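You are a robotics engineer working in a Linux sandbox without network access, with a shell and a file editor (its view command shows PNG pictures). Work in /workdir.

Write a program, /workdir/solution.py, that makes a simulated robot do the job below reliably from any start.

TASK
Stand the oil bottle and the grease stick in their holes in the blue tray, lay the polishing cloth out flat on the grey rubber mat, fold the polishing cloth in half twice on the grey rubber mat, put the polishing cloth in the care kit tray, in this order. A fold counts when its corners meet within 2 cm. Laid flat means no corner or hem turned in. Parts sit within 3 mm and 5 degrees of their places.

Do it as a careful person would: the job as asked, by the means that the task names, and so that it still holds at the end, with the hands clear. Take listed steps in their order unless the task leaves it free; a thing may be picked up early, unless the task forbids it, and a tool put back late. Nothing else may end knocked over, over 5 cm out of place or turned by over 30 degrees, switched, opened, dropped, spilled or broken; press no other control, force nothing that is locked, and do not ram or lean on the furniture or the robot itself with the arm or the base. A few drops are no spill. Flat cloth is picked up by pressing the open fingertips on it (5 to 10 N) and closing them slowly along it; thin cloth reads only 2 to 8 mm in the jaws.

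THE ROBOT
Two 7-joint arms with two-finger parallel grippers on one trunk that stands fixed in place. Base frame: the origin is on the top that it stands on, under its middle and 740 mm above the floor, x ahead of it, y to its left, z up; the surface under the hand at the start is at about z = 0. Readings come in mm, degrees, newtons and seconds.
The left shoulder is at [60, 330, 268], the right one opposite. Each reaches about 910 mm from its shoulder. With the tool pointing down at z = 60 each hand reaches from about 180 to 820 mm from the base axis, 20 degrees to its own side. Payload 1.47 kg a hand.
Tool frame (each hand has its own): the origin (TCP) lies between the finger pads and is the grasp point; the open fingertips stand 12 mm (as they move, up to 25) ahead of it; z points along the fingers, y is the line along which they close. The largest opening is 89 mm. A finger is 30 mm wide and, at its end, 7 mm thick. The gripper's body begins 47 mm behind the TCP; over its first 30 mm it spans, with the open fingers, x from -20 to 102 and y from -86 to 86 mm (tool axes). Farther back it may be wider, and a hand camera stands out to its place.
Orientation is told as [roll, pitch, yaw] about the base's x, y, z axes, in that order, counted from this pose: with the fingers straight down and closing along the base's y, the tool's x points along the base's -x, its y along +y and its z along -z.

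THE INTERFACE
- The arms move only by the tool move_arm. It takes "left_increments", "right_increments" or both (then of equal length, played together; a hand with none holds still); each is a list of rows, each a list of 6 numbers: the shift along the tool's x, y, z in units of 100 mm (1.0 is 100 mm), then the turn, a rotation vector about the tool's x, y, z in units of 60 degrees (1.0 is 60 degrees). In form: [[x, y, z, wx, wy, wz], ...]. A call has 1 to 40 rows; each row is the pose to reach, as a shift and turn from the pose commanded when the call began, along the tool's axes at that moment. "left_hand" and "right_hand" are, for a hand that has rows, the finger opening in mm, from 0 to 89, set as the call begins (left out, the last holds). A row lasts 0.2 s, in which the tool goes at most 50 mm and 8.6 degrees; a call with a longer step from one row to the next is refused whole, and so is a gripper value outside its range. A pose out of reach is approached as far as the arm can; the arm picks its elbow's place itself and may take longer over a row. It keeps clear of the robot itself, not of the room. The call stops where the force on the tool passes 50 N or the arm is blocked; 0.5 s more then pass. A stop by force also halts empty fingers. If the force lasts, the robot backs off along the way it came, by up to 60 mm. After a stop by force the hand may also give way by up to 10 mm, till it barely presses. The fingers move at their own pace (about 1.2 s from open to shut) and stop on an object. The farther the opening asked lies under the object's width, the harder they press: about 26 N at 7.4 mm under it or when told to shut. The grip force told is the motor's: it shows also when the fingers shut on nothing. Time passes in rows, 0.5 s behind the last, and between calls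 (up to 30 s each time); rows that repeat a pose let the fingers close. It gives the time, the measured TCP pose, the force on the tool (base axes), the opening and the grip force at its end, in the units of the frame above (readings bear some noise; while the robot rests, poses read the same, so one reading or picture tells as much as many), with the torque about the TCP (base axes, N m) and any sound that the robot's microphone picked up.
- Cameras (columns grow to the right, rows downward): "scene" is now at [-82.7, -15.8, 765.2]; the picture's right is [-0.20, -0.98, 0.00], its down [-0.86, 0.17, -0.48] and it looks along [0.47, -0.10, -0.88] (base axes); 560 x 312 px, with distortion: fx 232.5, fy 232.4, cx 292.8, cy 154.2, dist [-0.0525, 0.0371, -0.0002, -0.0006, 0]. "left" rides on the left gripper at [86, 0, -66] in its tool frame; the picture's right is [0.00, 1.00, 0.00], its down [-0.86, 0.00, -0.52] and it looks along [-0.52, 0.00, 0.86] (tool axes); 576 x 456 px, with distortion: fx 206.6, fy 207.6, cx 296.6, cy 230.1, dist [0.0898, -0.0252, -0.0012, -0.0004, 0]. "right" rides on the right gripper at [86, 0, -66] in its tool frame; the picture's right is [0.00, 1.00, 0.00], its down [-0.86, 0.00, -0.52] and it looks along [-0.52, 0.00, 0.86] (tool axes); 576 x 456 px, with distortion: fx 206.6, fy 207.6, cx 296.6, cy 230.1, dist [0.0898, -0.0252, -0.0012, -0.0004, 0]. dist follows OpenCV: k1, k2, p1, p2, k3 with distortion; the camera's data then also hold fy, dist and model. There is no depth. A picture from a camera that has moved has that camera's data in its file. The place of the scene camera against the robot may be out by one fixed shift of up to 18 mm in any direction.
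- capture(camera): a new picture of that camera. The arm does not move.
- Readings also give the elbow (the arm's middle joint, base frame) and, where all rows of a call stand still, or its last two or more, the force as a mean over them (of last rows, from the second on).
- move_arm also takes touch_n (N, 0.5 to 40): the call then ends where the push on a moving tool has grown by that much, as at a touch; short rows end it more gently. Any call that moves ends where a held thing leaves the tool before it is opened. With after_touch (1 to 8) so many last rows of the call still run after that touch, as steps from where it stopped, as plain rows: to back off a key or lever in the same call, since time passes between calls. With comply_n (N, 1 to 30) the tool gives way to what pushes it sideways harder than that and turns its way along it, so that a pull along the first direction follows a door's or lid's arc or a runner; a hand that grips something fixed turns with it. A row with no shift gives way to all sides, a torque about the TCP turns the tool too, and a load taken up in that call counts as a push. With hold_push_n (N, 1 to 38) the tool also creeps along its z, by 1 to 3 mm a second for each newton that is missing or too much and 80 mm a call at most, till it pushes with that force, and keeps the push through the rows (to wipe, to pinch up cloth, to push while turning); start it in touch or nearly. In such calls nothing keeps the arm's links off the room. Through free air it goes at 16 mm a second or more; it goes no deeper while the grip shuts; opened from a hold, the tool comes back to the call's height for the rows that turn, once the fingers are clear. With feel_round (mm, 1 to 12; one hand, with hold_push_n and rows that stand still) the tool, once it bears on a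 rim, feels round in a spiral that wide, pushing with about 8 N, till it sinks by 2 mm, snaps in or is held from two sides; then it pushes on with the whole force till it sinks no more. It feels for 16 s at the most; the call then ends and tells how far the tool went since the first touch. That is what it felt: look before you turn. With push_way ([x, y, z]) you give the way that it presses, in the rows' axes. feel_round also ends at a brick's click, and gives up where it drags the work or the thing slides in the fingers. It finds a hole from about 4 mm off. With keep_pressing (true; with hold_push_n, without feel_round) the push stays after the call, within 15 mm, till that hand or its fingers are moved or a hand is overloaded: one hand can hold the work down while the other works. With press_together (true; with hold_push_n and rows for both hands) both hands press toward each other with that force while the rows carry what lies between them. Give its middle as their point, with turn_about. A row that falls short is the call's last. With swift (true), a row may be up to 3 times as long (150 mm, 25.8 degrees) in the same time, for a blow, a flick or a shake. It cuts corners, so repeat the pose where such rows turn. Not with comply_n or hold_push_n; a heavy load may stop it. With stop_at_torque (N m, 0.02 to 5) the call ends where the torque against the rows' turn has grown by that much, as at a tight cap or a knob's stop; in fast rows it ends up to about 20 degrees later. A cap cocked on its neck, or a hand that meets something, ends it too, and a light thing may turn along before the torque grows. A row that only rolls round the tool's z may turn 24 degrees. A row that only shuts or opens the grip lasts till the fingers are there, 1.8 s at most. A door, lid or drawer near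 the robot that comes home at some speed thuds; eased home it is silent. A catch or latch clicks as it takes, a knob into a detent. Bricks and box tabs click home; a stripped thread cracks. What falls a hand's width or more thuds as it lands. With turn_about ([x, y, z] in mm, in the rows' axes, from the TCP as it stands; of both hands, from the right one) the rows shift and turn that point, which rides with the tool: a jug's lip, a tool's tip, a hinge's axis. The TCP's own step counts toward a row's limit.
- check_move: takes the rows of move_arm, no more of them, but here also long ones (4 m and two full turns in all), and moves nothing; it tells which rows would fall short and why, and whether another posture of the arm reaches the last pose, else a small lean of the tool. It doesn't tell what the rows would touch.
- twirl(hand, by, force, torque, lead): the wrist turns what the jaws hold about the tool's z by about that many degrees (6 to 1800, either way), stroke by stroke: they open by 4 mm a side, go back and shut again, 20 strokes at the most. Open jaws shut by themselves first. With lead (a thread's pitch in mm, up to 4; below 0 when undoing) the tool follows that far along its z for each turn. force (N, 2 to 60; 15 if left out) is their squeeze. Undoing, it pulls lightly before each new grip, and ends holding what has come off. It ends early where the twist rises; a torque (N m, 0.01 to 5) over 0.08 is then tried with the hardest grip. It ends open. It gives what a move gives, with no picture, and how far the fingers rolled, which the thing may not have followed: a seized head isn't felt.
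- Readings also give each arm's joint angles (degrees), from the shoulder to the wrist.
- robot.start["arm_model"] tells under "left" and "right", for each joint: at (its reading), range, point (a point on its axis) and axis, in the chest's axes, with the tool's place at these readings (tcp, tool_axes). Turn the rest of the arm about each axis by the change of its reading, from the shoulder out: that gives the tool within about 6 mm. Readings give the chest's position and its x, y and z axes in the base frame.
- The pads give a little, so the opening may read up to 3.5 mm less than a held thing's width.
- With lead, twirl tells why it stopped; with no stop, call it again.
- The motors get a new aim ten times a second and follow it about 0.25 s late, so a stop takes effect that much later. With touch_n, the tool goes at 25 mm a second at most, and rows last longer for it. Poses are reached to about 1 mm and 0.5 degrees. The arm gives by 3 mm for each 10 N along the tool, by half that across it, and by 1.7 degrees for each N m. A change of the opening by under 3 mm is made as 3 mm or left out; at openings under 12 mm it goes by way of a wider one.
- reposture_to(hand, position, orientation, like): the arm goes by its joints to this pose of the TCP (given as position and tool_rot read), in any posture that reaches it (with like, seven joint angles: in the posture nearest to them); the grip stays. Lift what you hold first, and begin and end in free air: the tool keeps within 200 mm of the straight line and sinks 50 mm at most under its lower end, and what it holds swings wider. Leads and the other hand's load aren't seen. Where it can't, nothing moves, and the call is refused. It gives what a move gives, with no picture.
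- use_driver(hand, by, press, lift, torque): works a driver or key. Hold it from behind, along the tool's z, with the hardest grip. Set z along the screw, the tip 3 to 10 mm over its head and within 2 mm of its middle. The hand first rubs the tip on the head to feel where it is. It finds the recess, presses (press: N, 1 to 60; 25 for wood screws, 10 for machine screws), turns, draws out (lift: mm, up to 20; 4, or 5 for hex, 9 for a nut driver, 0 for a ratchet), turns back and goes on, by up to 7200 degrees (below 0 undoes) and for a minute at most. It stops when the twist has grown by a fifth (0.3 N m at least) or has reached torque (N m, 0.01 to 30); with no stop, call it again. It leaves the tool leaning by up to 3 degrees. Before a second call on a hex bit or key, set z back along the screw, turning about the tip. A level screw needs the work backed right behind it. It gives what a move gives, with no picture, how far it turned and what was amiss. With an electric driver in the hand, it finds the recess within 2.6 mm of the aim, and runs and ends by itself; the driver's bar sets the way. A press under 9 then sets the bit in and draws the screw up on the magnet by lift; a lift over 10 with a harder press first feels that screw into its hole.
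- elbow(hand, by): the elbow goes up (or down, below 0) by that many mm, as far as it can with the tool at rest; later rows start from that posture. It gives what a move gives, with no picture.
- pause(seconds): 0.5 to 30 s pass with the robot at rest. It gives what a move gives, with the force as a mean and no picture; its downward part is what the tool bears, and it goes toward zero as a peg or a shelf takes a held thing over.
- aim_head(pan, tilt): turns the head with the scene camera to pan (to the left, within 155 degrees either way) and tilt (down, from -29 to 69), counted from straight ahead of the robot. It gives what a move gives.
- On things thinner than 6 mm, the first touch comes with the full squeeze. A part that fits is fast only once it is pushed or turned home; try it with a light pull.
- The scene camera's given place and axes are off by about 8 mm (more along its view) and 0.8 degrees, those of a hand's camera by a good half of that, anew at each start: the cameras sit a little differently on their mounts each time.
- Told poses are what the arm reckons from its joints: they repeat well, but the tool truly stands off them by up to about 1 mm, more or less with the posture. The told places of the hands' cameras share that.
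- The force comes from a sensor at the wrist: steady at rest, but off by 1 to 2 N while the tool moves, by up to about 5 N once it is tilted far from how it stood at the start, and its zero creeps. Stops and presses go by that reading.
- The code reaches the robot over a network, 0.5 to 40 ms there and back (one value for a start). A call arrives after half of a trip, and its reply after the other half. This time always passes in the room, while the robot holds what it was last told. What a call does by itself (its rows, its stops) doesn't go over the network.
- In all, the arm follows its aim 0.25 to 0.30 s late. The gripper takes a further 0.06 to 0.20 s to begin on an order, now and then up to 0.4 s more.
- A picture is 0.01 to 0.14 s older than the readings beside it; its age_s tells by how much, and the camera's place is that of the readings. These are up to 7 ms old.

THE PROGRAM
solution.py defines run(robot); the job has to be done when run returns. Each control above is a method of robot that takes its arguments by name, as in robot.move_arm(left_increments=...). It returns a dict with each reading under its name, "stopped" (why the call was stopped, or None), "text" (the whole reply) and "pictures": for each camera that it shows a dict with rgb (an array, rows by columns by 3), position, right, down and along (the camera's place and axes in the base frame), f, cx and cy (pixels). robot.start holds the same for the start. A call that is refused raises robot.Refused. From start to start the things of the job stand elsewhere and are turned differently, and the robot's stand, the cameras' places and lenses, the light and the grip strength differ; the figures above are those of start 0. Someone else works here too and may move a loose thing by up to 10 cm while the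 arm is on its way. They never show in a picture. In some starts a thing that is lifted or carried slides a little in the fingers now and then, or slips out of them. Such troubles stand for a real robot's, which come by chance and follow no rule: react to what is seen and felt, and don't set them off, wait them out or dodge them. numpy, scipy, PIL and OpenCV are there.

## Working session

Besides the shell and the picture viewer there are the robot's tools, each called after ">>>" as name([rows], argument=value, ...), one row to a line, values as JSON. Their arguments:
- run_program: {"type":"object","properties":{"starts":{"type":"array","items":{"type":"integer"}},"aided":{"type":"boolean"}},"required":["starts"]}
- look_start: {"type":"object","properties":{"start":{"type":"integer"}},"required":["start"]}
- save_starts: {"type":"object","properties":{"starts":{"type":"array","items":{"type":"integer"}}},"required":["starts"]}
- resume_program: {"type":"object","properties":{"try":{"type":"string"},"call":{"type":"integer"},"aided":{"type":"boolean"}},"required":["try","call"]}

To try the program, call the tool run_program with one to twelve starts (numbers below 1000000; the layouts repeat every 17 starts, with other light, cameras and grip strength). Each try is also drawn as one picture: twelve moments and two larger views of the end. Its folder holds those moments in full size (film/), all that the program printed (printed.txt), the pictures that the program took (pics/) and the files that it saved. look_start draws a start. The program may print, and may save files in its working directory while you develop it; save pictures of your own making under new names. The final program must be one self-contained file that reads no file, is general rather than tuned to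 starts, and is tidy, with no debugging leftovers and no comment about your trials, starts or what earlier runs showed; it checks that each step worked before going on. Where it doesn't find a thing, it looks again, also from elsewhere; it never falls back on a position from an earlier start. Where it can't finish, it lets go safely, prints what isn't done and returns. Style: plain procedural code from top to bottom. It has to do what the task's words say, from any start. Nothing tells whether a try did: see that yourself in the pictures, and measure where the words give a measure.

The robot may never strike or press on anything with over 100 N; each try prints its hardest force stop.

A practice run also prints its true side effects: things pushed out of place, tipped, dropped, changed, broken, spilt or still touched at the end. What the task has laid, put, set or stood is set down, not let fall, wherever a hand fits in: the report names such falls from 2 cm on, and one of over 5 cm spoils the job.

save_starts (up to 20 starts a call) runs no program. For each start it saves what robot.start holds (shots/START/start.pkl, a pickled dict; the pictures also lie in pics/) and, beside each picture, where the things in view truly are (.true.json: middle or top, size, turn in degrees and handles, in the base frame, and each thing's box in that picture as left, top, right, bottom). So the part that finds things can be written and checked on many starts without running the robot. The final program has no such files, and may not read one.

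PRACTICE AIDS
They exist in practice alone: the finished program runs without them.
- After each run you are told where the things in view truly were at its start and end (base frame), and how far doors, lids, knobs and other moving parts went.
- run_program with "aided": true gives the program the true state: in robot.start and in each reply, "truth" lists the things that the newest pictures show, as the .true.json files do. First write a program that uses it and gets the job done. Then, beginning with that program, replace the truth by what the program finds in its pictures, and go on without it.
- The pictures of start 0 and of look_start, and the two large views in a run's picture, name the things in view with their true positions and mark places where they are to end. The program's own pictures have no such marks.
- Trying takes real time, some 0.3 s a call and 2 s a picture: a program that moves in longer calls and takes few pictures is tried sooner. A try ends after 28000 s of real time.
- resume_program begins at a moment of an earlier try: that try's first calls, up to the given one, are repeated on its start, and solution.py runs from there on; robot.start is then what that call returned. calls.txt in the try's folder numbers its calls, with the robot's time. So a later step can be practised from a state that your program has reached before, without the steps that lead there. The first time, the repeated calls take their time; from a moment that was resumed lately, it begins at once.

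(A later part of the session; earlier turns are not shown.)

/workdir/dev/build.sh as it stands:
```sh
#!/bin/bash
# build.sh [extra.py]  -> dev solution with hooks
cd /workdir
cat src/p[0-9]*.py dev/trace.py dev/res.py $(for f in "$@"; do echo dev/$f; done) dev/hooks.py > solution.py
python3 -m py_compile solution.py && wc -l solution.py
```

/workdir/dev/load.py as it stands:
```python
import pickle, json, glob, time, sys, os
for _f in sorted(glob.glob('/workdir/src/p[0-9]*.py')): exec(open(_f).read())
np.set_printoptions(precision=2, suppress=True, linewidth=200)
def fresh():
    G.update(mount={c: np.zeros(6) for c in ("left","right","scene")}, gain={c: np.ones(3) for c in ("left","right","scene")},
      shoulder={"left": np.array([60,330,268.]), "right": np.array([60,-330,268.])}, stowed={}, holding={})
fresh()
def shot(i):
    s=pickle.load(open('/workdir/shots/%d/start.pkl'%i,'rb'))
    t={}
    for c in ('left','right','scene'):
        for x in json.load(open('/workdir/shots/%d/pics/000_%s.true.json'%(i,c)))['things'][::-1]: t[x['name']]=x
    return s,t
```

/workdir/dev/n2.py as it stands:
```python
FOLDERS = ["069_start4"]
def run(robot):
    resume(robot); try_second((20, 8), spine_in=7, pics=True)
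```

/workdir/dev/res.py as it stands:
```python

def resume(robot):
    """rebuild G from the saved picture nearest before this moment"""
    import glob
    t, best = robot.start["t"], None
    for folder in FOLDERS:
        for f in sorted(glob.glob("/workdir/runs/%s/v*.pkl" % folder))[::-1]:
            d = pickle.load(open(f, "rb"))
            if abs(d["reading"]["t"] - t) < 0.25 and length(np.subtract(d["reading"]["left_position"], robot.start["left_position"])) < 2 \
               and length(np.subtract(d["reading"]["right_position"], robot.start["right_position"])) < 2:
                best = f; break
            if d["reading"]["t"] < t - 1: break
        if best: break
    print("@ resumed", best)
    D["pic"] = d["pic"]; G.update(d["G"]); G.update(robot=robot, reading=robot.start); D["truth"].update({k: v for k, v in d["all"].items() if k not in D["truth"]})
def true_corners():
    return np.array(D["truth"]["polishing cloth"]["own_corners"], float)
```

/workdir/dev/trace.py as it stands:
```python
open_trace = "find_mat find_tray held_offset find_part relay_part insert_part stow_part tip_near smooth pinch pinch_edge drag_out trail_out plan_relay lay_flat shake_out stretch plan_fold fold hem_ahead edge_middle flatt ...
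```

View /workdir/tmp/a.png

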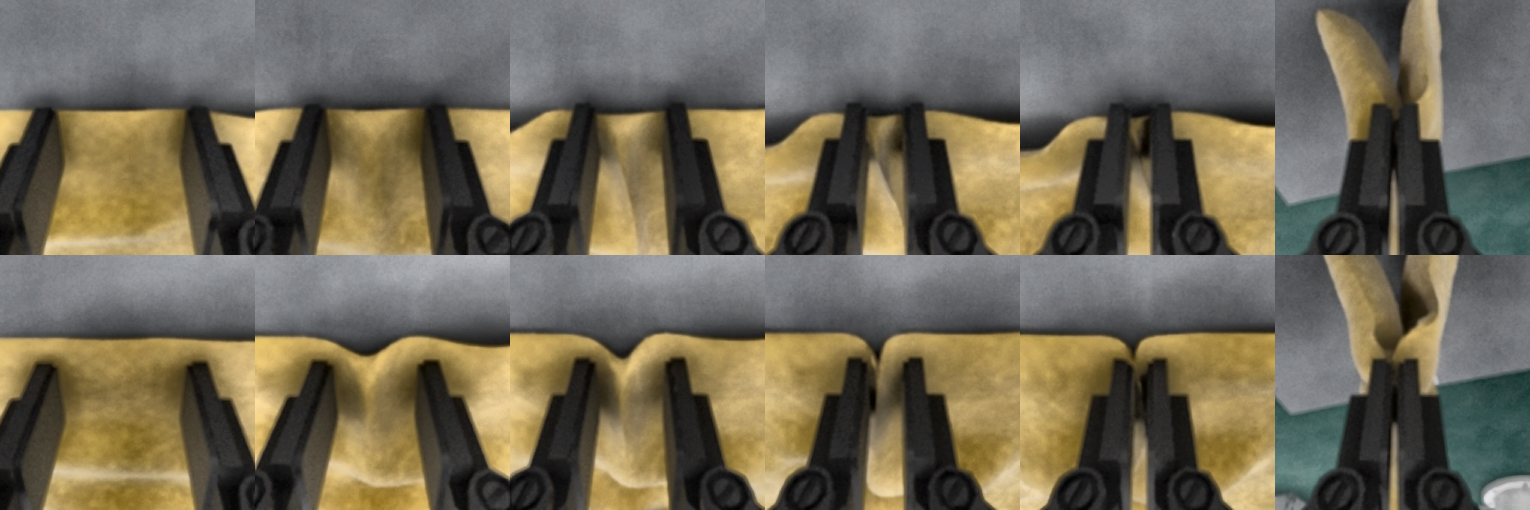

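```bash
cd /workdir; sed -i 's/try_second(.*/try_second((20, 8), spine_in=7, lay=FOLD_LAY)/' dev/n2.py; dev/build.sh nlib.py n2.py
```

```text
1785 solution.py
```

>>> resume_program(try="069_start4", call=163, aided=true)

```text
start 4: the program ran to its end; ended at 337 s after 22 calls; force stops 0; side effects: none; picture: runs/074_start4/film.png
truly, at the start (base frame, mm): rail oil bottle middle [424.0, -268.0, 47.0], turned 171.0 degrees; grease stick middle [254.0, -351.0, 32.0], turned 160.0 degrees; polishing cloth middle [185.0, -189.0, 21.0], its own corners [[85.0, -235.0, 1.0], [143.0, -126.0, 1.0], [287.0, -209.0, 1.0], [263.0, -322.0, 1.0]], 32% lying open; grey rubber mat top [491.0, 4.0, 3.0], turned 45.0 degrees; care kit tray top [767.0, 223.0, 4.0], turned 45.0 degrees
truly, at the end (base frame, mm): rail oil bottle middle [616.0, 278.0, 53.0], turned -119.0 degrees; grease stick middle [712.0, 374.0, 38.0], turned -105.0 degrees; polishing cloth middle [478.0, 5.0, 9.0], its own corners [[380.0, 45.0, 4.0], [373.0, 42.0, 9.0], [368.0, 33.0, 9.0], [372.0, 29.0, 12.0]], 25% lying open; grey rubber mat top [491.0, 4.0, 3.0], turned 45.0 degrees; care kit tray top [767.0, 223.0, 4.0], turned 45.0 degrees
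@ resumed /workdir/runs/069_start4/v004_l_look_at_cloth-find_cloth-lying.pkl
@ hang (  8   1 z27) ( -1   3 z26) ( -3   0 z22) ( -4  -4 z33) top 192 pairs 6 9 11 12 13 15 [3.2, 2.1] [0. 0. 1.]
@ laid (-10  -4 z 4) ( -2  -4 z 9) (  7   1 z 9) (  5   7 z12) top 34 pairs 6 9 10 13 18 20
END C [[380,45,4],[373,42,9],[368,33,9],[372,29,12]] top 34 open 0.25 r [616 278  53] t0 g [712 374  38] t0 real 131
```

```bash
cd /workdir; sed -i 's/try_second(.*/try_second((20, 8), spine_in=10, lay=FOLD_LAY[:3] + [(50, 45), (0, 16)], roll=28)/' dev/n2.py; dev/build.sh nlib.py n2.py
```

```text
1785 solution.py
```

>>> resume_program(try="069_start4", call=163, aided=true)

```text
start 4: the program ran to its end; ended at 338 s after 24 calls; force stops 0; side effects: none; picture: runs/075_start4/film.png
truly, at the start (base frame, mm): rail oil bottle middle [424.0, -268.0, 47.0], turned 171.0 degrees; grease stick middle [254.0, -351.0, 32.0], turned 160.0 degrees; polishing cloth middle [185.0, -189.0, 21.0], its own corners [[85.0, -235.0, 1.0], [143.0, -126.0, 1.0], [287.0, -209.0, 1.0], [263.0, -322.0, 1.0]], 32% lying open; grey rubber mat top [491.0, 4.0, 3.0], turned 45.0 degrees; care kit tray top [767.0, 223.0, 4.0], turned 45.0 degrees
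truly, at the end (base frame, mm): rail oil bottle middle [616.0, 278.0, 53.0], turned -119.0 degrees; grease stick middle [712.0, 374.0, 38.0], turned -105.0 degrees; polishing cloth middle [538.0, 40.0, 7.0], its own corners [[567.0, 147.0, 14.0], [568.0, 151.0, 5.0], [566.0, 152.0, 4.0], [561.0, 138.0, 4.0]], 26% lying open; grey rubber mat top [491.0, 4.0, 3.0], turned 45.0 degrees; care kit tray top [767.0, 223.0, 4.0], turned 45.0 degrees; care kit tray middle [746.0, 244.0, 15.0], turned 45.0 degrees
@ resumed /workdir/runs/069_start4/v004_l_look_at_cloth-find_cloth-lying.pkl
@ hang ( 11  -5 z27) (  1   2 z26) ( -2   5 z21) (-10  -2 z35) top 194 pairs 7 12 15 17 18 23 [3.2, 2.1] [0. 0. 1.]
@ laid (  1  -1 z14) (  4   2 z 5) (  3   4 z 4) ( -8  -6 z 4) top 21 pairs 2 10 11 15 15 15
END C [[567,147,14],[568,151,5],[566,152,4],[561,138,4]] top 21 open 0.26 r [616 278  53] t0 g [712 374  38] t0 real 133
```

```bash
cd /workdir; python3 dev/tv2.py 2 160 0.8 $(ls runs/074_start4/v*.pkl | tail -1) $(ls runs/075_start4/v*.pkl | tail -1)
```

```text
(no output)
```

View /workdir/tmp/a.png

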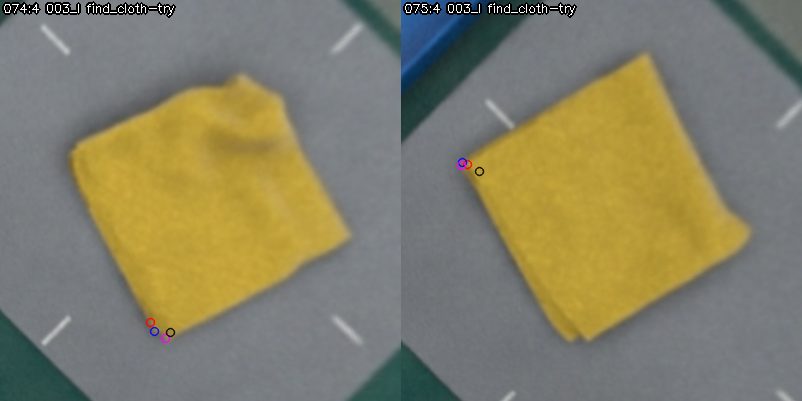

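```bash
cd /workdir && wc -l src/*.py dev/*.py && ls runs | tail -5
```

```text
   344 src/p0_head.py
   466 src/p1_sight.py
   190 src/p2_parts.py
   385 src/p3_cloth.py
   204 src/p4_fold.py
    43 src/p5_run.py
    30 dev/an1.py
    16 dev/an2.py
   174 dev/base0.py
     8 dev/crop.py
    26 dev/e1.py
    28 dev/e10.py
    46 dev/e11.py
    36 dev/e12.py
    32 dev/e13.py
    54 dev/e14.py
    22 dev/e15.py
    25 dev/e16.py
    37 dev/e17.py
    27 dev/e18.py
    27 dev/e19.py
    28 dev/e2.py
    42 dev/e20.py
    43 dev/e21.py
    32 dev/e22.py
    42 dev/e3.py
    36 dev/e4.py
    27 dev/e5.py
    41 dev/e6.py
    41 dev/e7.py
    34 dev/e8.py
    27 dev/e9.py
     6 dev/ed.py
    69 dev/hooks.py
    80 dev/klib.py
    13 dev/load.py
    24 dev/m1.py
    26 dev/m2.py
    18 dev/m3.py
    11 dev/m4.py
   113 dev/mlib.py
    70 dev/mock.py
    21 dev/mont.py
    11 dev/n1.py
     3 dev/n2.py
    11 dev/n3.py
    63 dev/nlib.py
    17 dev/res.py
     1 dev/trace.py
    21 dev/tv.py
    20 dev/tv2.py
   202 dev/vis0.py
    14 dev/x1.py
    18 dev/x2.py
    33 dev/x3.py
    19 dev/x4.py
    32 dev/y1.py
     5 dev/y2.py
    13 dev/y3.py
    82 dev/ylib.py
    39 dev/z1.py
    13 dev/z2.py
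    22 dev/z3.py
    21 dev/z4.py
     7 dev/zoom.py
  3731 total
071_start4
072_start4
073_start4
074_start4
075_start4
```

```bash
cd /workdir && cat src/p0_head.py
```

```text
"""Stow the oil bottle and the grease stick, then flatten, fold and stow the polishing cloth.

Lengths are in mm and angles in degrees, in the robot's base frame. A step that
finds it has not worked raises RuntimeError; its caller lets go, looks again and
starts over from what it sees.
"""
import itertools

import cv2
import numpy as np
from scipy.ndimage import gaussian_filter1d, map_coordinates, maximum_filter1d
from scipy.optimize import least_squares, minimize
from scipy.spatial.transform import Rotation

HANDS = ("left", "right")
OTHER = {"left": "right", "right": "left"}
SIDE = {"left": 1, "right": -1}
UP = np.array([0.0, 0.0, 1.0])
TOOL_DOWN = np.diag([-1.0, 1.0, -1.0])
TIP = 25.0                      # shut fingertips ahead of the TCP
CLEAR = 150.0                   # TCP height that clears everything on the table
HOVER = 82.0                    # how far above its grasp a hand clears a part
LOW, OVER_TRAY = 14.0, 46.0     # a carried part's foot above the table, and above the tray
GRIPPER = np.array([(x, y, z) for x in (-15, 15) for half, z in ((35, 22), (45, -10), (70, -47)) for y in (-half, half)]
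                   + [(x, y, -47) for x in (45, 75, 102) for y in (-30, 0, 30)])

MAT_SIZE, MAT_Z = (410.0, 370.0), 3.0
TRAY_SIZE, TRAY_Z, TRAY_FLOOR = (234.0, 294.0), 30.0, 4.0
STRIP_Z, HOLE_FLOOR, STRIP_OFFSET, HOLE_OFFSET, BAY_OFFSET = 27.0, 6.0, 115.0, 68.5, 30.0
CLOTH = 330.0

# A pinch, by the layers that it takes: how far inside the corner the inner finger lands, and the push in N.
PINCHES = {1: (42, 7), 2: (45, 10), 4: (48, 12)}
LAYER = 1.3
PUSH = 9

# Ways of the fingertips, as distance toward the cloth's body and height above the mat.
# They end a little above it, where a pinched corner has room to spring open.
DRAG = [(430, 440), (380, 330), (30, 50), (0, 30)]
TRAIL = [(310, 310), (280, 270), (20, 42), (0, 26)]
LAYS = [[(lead, 322), (lead - 50, 283), (20, 50), (0, 24)] for lead in (370, 342, 300)]
FOLD_LAY = [(235, 175), (190, 150), (150, 118), (55, 45), (18, 20), (0, 12)]
BAY_LAY = [(205, 200), (200, 175), (150, 145), (105, 105), (30, 45), (0, 22)]

# Pinching up a fold line: the gaps that the fingers close through and, by the layers that they take,
# the pitches and half turns that the hands may have and the rolls with which they may lay it down.
RIDGE_GAPS = (46, 35, 24, 12, 0)
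RIDGES = {1: ((0, -14, 14), (0, 180), (0,)), 2: ((20,), (0,), (0,))}

# Outlines are rings (height from, radius from, height to, radius to, colour). The
# first of the colours is the one to search for, and lies about the key height.
PARTS = {
    "oil bottle": {
        "width": 32, "height": 94, "hole": 17.4, "colours": ("red", "yellow", "white"), "key height": 75,
        "outline": [(0, 15.8, 26.5, 15.8, "white"), (26.5, 15.8, 52, 15.8, "yellow"), (52, 15.8, 57, 15, "white"),
                    (57, 15, 65.5, 9, "white"), (65.5, 8.5, 76.7, 8.5, "red"), (76.7, 3.4, 94, 1.6, "red")]},
    "grease stick": {
        "width": 22, "height": 64, "hole": 12.2, "colours": ("sky", "black"), "key height": 24,
        "outline": [(1.5, 10, 52.4, 10.3, "sky"), (52.4, 10.6, 64, 10.6, "black")]},
}

G = {}                          # the robot, its last reading and what has been found


# ---------------------------------------------------------------- geometry

def way(angle):
    return np.array([np.cos(np.radians(angle)), np.sin(np.radians(angle))])


def bearing(v):
    return np.degrees(np.arctan2(v[1], v[0]))


def wrap(angle):
    return (angle + 180) % 360 - 180


def length(v):
    return np.linalg.norm(v, axis=-1)


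def unit(v):
    return v / np.maximum(length(v), 1e-9)[..., None]


def at(xy, z):
    xy = np.asarray(xy, float)[..., :2]
    return np.concatenate([xy, np.broadcast_to(z, xy.shape[:-1])[..., None]], -1)


def local(points, middle, angle):
    """Points of the table in the axes of something that lies at middle, turned by angle."""
    return (np.asarray(points)[..., :2] - middle) @ np.c_[way(angle), way(angle + 90)]


def beyond_mat(points):
    """How far points lie outside the mat; below zero inside it."""
    return (np.abs(local(points, *G["mat"])) - np.divide(MAT_SIZE, 2)).max(-1)


def beyond_tray(points):
    return (np.abs(local(points, *G["tray"])) - np.divide(TRAY_SIZE[::-1], 2)).max(-1)


def turn(vector):
    return Rotation.from_rotvec(np.radians(vector)).as_matrix()


def leaning(direction, angle):
    """The turn that swings downward fingers toward a level direction."""
    return turn(angle * np.array([direction[1], -direction[0], 0.0]))


def tool(yaw):
    return turn(yaw * UP) @ TOOL_DOWN


# ---------------------------------------------------------------- reach

def azimuth(hand, p):
    return bearing(p[:2] - G["shoulder"][hand][:2])


def wrist_turn(hand, p, yaw):
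    """Where the last joint stands in its travel, 0 to 360; it cannot pass those ends."""
    return SIDE[hand] * (yaw - azimuth(hand, p)) % 360


def overreach(hand, p, R, margin=0):
    """By how much the wrist would be too far from the shoulder or too near to it."""
    out = p - G["shoulder"][hand]
    wrist = out - 247 * R[:, 2] - 76 * unit(out - (out @ R[:, 2]) * R[:, 2])
    return max(length(wrist) - 635 + margin, 168 + margin - wrist[:2] @ unit(out[:2]), 0)


def lean_needed(hand, tip):
    """The least lean, outward or (below zero) inward, with which the fingertips reach tip."""
    out = tip - G["shoulder"][hand]
    angles = np.array(sorted(np.arange(-46, 47, 2.0), key=abs))
    s, c = np.sin(np.radians(angles)), np.cos(np.radians(angles))
    radius = length(out[:2]) - (247 + TIP) * s - 76 * c
    height = out[2] + (247 + TIP) * c - 76 * s
    miss = np.maximum(np.maximum(np.hypot(radius, height) - 638, 168 - radius), 0)
    return angles[np.argmin(miss)], miss.min()


def tip_pose(hand, tip, yaw):
    """The pose with the fingertips at tip, upright where the arm allows."""
    R = leaning(way(azimuth(hand, tip)), lean_needed(hand, tip)[0]) @ tool(yaw)
    return tip - TIP * R[:, 2], R


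def nearness(hand, tip):
    """By how much the fingertips are too near the robot's own body or the stowed parts."""
    cost = max(150 - length(tip[:2] - G["shoulder"][hand][:2]), 0) * (tip[2] < 200)
    cost += max(260 - length(tip[:2] - G["shoulder"][OTHER[hand]][:2]), 0)
    cost += max(170 - length(tip[:2]), 0)
    return cost + sum(max(120 - length(tip[:2] - place), 0) for place in G["stowed"].values()) * (tip[2] < 110) / 2


def strain(hand, tip):
    """How awkward a place is for a hand: its lean, and its nearness to what it must not touch."""
    lean, miss = lean_needed(hand, tip)
    return abs(lean) + 3 * miss + nearness(hand, tip)


def yaw_cost(hand, tips, yaws):
    """How badly a run of poses suits the last joint, or swings the camera into something."""
    angles = np.unwrap([wrist_turn(hand, p, yaw) for p, yaw in zip(tips, yaws)], period=360)
    cost = 10 * max(14 - angles.min(), angles.max() - 346, 0) + np.abs(angles - 170).max() / 40
    for tip, yaw in zip(tips, yaws):
        camera = tip[:2] - 95 * way(yaw)
        cost += max(110 - length(camera), 0)
        cost += sum(max(130 - length(camera - G["shoulder"][h][:2]), 0) for h in HANDS)
        cost += sum(max(85 - length(camera - place), 0) for place in G["stowed"].values()) * (tip[2] < 70)
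    return cost


def best_yaw(hand, tips, yaws):
    """The fingers look alike after half a turn: give the first yaw in its better version."""
    return yaws[0] + min((0, 180), key=lambda k: yaw_cost(hand, tips, np.add(yaws, k)))


# ---------------------------------------------------------------- motion

def reading(hand, name):
    return G["reading"][hand + "_" + name]


def pose_of(hand):
    R = Rotation.from_euler("xyz", reading(hand, "tool_rot"), degrees=True).as_matrix()
    return np.array(reading(hand, "position"), float), R @ TOOL_DOWN


def shifted(hand, by):
    p, R = pose_of(hand)
    return p + by, R


def yaw_and_lean(hand, p, R):
    axis = np.cross(-UP, R[:, 2])
    lean = unit(axis) * np.degrees(np.arctan2(length(axis), -R[2, 2]))
    turned = wrist_turn(hand, p, bearing(-(turn(lean).T @ R)[:, 0]))
    if np.allclose(p, pose_of(hand)[0]) and np.allclose(R, pose_of(hand)[1]):
        joint = reading(hand, "joint angles")[6] + 180
        turned = joint + wrap(turned - joint)
    return azimuth(hand, p) + SIDE[hand] * turned, lean


def between(hand, start, end, count, arc):
    """Poses from start to end, straight or in an arc about the shoulder, within the last joint's travel."""
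    (p0, _), (p1, _) = start, end
    (yaw0, lean0), (yaw1, lean1) = yaw_and_lean(hand, *start), yaw_and_lean(hand, *end)
    centre = G["shoulder"][hand][:2]
    poses = []
    for t in np.arange(1, count + 1) / count:
        p = p0 + t * (p1 - p0)
        if arc:
            radius = (1 - t) * length(p0[:2] - centre) + t * length(p1[:2] - centre)
            p = at(centre + radius * way((1 - t) * azimuth(hand, p0) + t * azimuth(hand, p1)), p[2])
        poses.append((p, turn(lean0 + t * (lean1 - lean0)) @ tool(yaw0 + t * (yaw1 - yaw0))))
    return poses


def increment(start, end):
    (p0, R0), (p1, R1) = start, end
    return np.r_[R0.T @ (p1 - p0) / 100, np.degrees(Rotation.from_matrix(R0.T @ R1).as_rotvec()) / 60]


def rows_needed(hand, start, end, step, arc):
    poses = [start] + between(hand, start, end, 12, arc)
    steps = np.array([increment(a, b) for a, b in zip(poses, poses[1:])])
    return max(1, int(np.ceil(12 * max(100 * length(steps[:, :3]).max() / step, 60 * length(steps[:, 3:]).max() / 8))))


def play(paths, grip=None, starts=None, **options):
    """Run one call's worth of poses for each hand, counted from its start or else from where it is."""
    for hand, poses in paths.items():
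        options[hand + "_increments"] = [increment(starts[hand] if starts else pose_of(hand), pose).tolist() for pose in poses]
        if grip is not None:
            options[hand + "_hand"] = float(grip)
    try:
        G["reading"] = G["robot"].move_arm(**options)
    except G["robot"].Refused as refusal:
        raise RuntimeError("a move was refused: %s" % refusal)
    return G["reading"]["stopped"]


def move(goals, step=45, grip=None, rest=0, arc=False, exact=True, **options):
    """Take the hands, in step, through their lists of poses. True if a touch ended the move."""
    goals = {hand: list(poses) for hand, poses in goals.items()}
    for _ in range(12):
        paths, stage = {hand: [] for hand in goals}, []
        starts = {hand: pose_of(hand) for hand in goals}
        for k, ends in enumerate(zip(*goals.values())):
            ends = dict(zip(goals, ends))
            count = max(rows_needed(hand, starts[hand], ends[hand], step, arc) for hand in goals)
            for hand in goals:
                paths[hand] += between(hand, starts[hand], ends[hand], count, arc)
            starts = ends
            stage += [k] * count
        paths = {hand: (poses + poses[-1:] * rest)[:40] for hand, poses in paths.items()}
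        stopped = play(paths, grip, **options)
        grip, done = None, 40
        if stopped and "left the tool" in stopped:
            # Cloth that settles in the jaws is told in the same words as a loss.
            check_hold()
            done = int(stopped.split("row ")[1].split()[0]) - 1
        elif stopped and "touch_n" in options:
            return True
        elif stopped:
            raise RuntimeError("the arm was stopped: " + stopped)
        elif exact:
            for hand, poses in paths.items():
                miss = increment(pose_of(hand), poses[-1])
                if 100 * length(miss[:3]) > 12 or 60 * length(miss[3:]) > 6:
                    raise RuntimeError("the %s hand fell short of its aim" % hand)
        if done >= len(stage):
            check_hold()
            return False
        goals = {hand: poses[stage[done]:] for hand, poses in goals.items()}
    raise RuntimeError("a move kept being stopped")


def check_hold():
    for hand, least in G["holding"].items():
        if reading(hand, "finger_gap") < least:
            raise RuntimeError("the %s hand lost its hold" % hand)


def stay(hands, rows=1, grip=None, **options):
    return play({hand: [pose_of(hand)] * rows for hand in hands}, grip, **options)


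def release(hands, gap):
    for hand in hands:
        G["holding"].pop(hand, None)
    stay(hands, 3, gap)


def parked(hand):
    """Off to the hand's own side, with its wrist turned much as it is."""
    angle = SIDE[hand] * 25
    turned = np.clip(reading(hand, "joint angles")[6] + 180, 60, 300)
    return at(G["shoulder"][hand][:2] + 380 * way(angle), 300), tool(angle + SIDE[hand] * turned)


def travel(goals, **options):
    """Take empty hands to their poses over everything on the table; an idle hand makes room."""
    idle = [hand for hand in HANDS if hand not in goals and hand not in G["holding"]]
    travel_together({hand: parked(hand) for hand in idle if length(pose_of(hand)[0] - parked(hand)[0]) > 30}, grip=89)
    travel_together(goals, **options)


def travel_together(goals, **options):
    routes = {}
    for hand, (p1, R1) in goals.items():
        p0, R0 = pose_of(hand)
        floor = CLEAR if length(increment((p0, R0), (at(p1, p0[2]), R1))) > 0.7 else 0
        if p0[2] < max(floor, 80) - 10:
            move({hand: [(at(p0, max(floor, 80)), R0)]})
        routes[hand] = [(at(p1, max(p1[2], floor)), R1), (p1, R1)]
    if routes:
        move(routes, arc=True, **options)


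def let_go():
    """Set down whatever is still in the fingers, open them and draw the hands up."""
    holding = [hand for hand in G["holding"] if reading(hand, "finger_gap") >= G["holding"][hand]]
    G["holding"].clear()
    for hand in sorted(HANDS, key=lambda h: h not in holding):
        try:
            p, R = pose_of(hand)
            if hand in holding and p[2] > 60:
                move({hand: [(at(p, min(p[2], 130)), R)]})
                move({hand: [(at(p, 45), R)]}, step=5, touch_n=4)
            if p[2] < CLEAR:
                stay([hand], 3, max(50, reading(hand, "finger_gap")))
                move({hand: [shifted(hand, (CLEAR - pose_of(hand)[0][2]) * UP)]})
        except RuntimeError as trouble:
            print("While letting go:", trouble)
```

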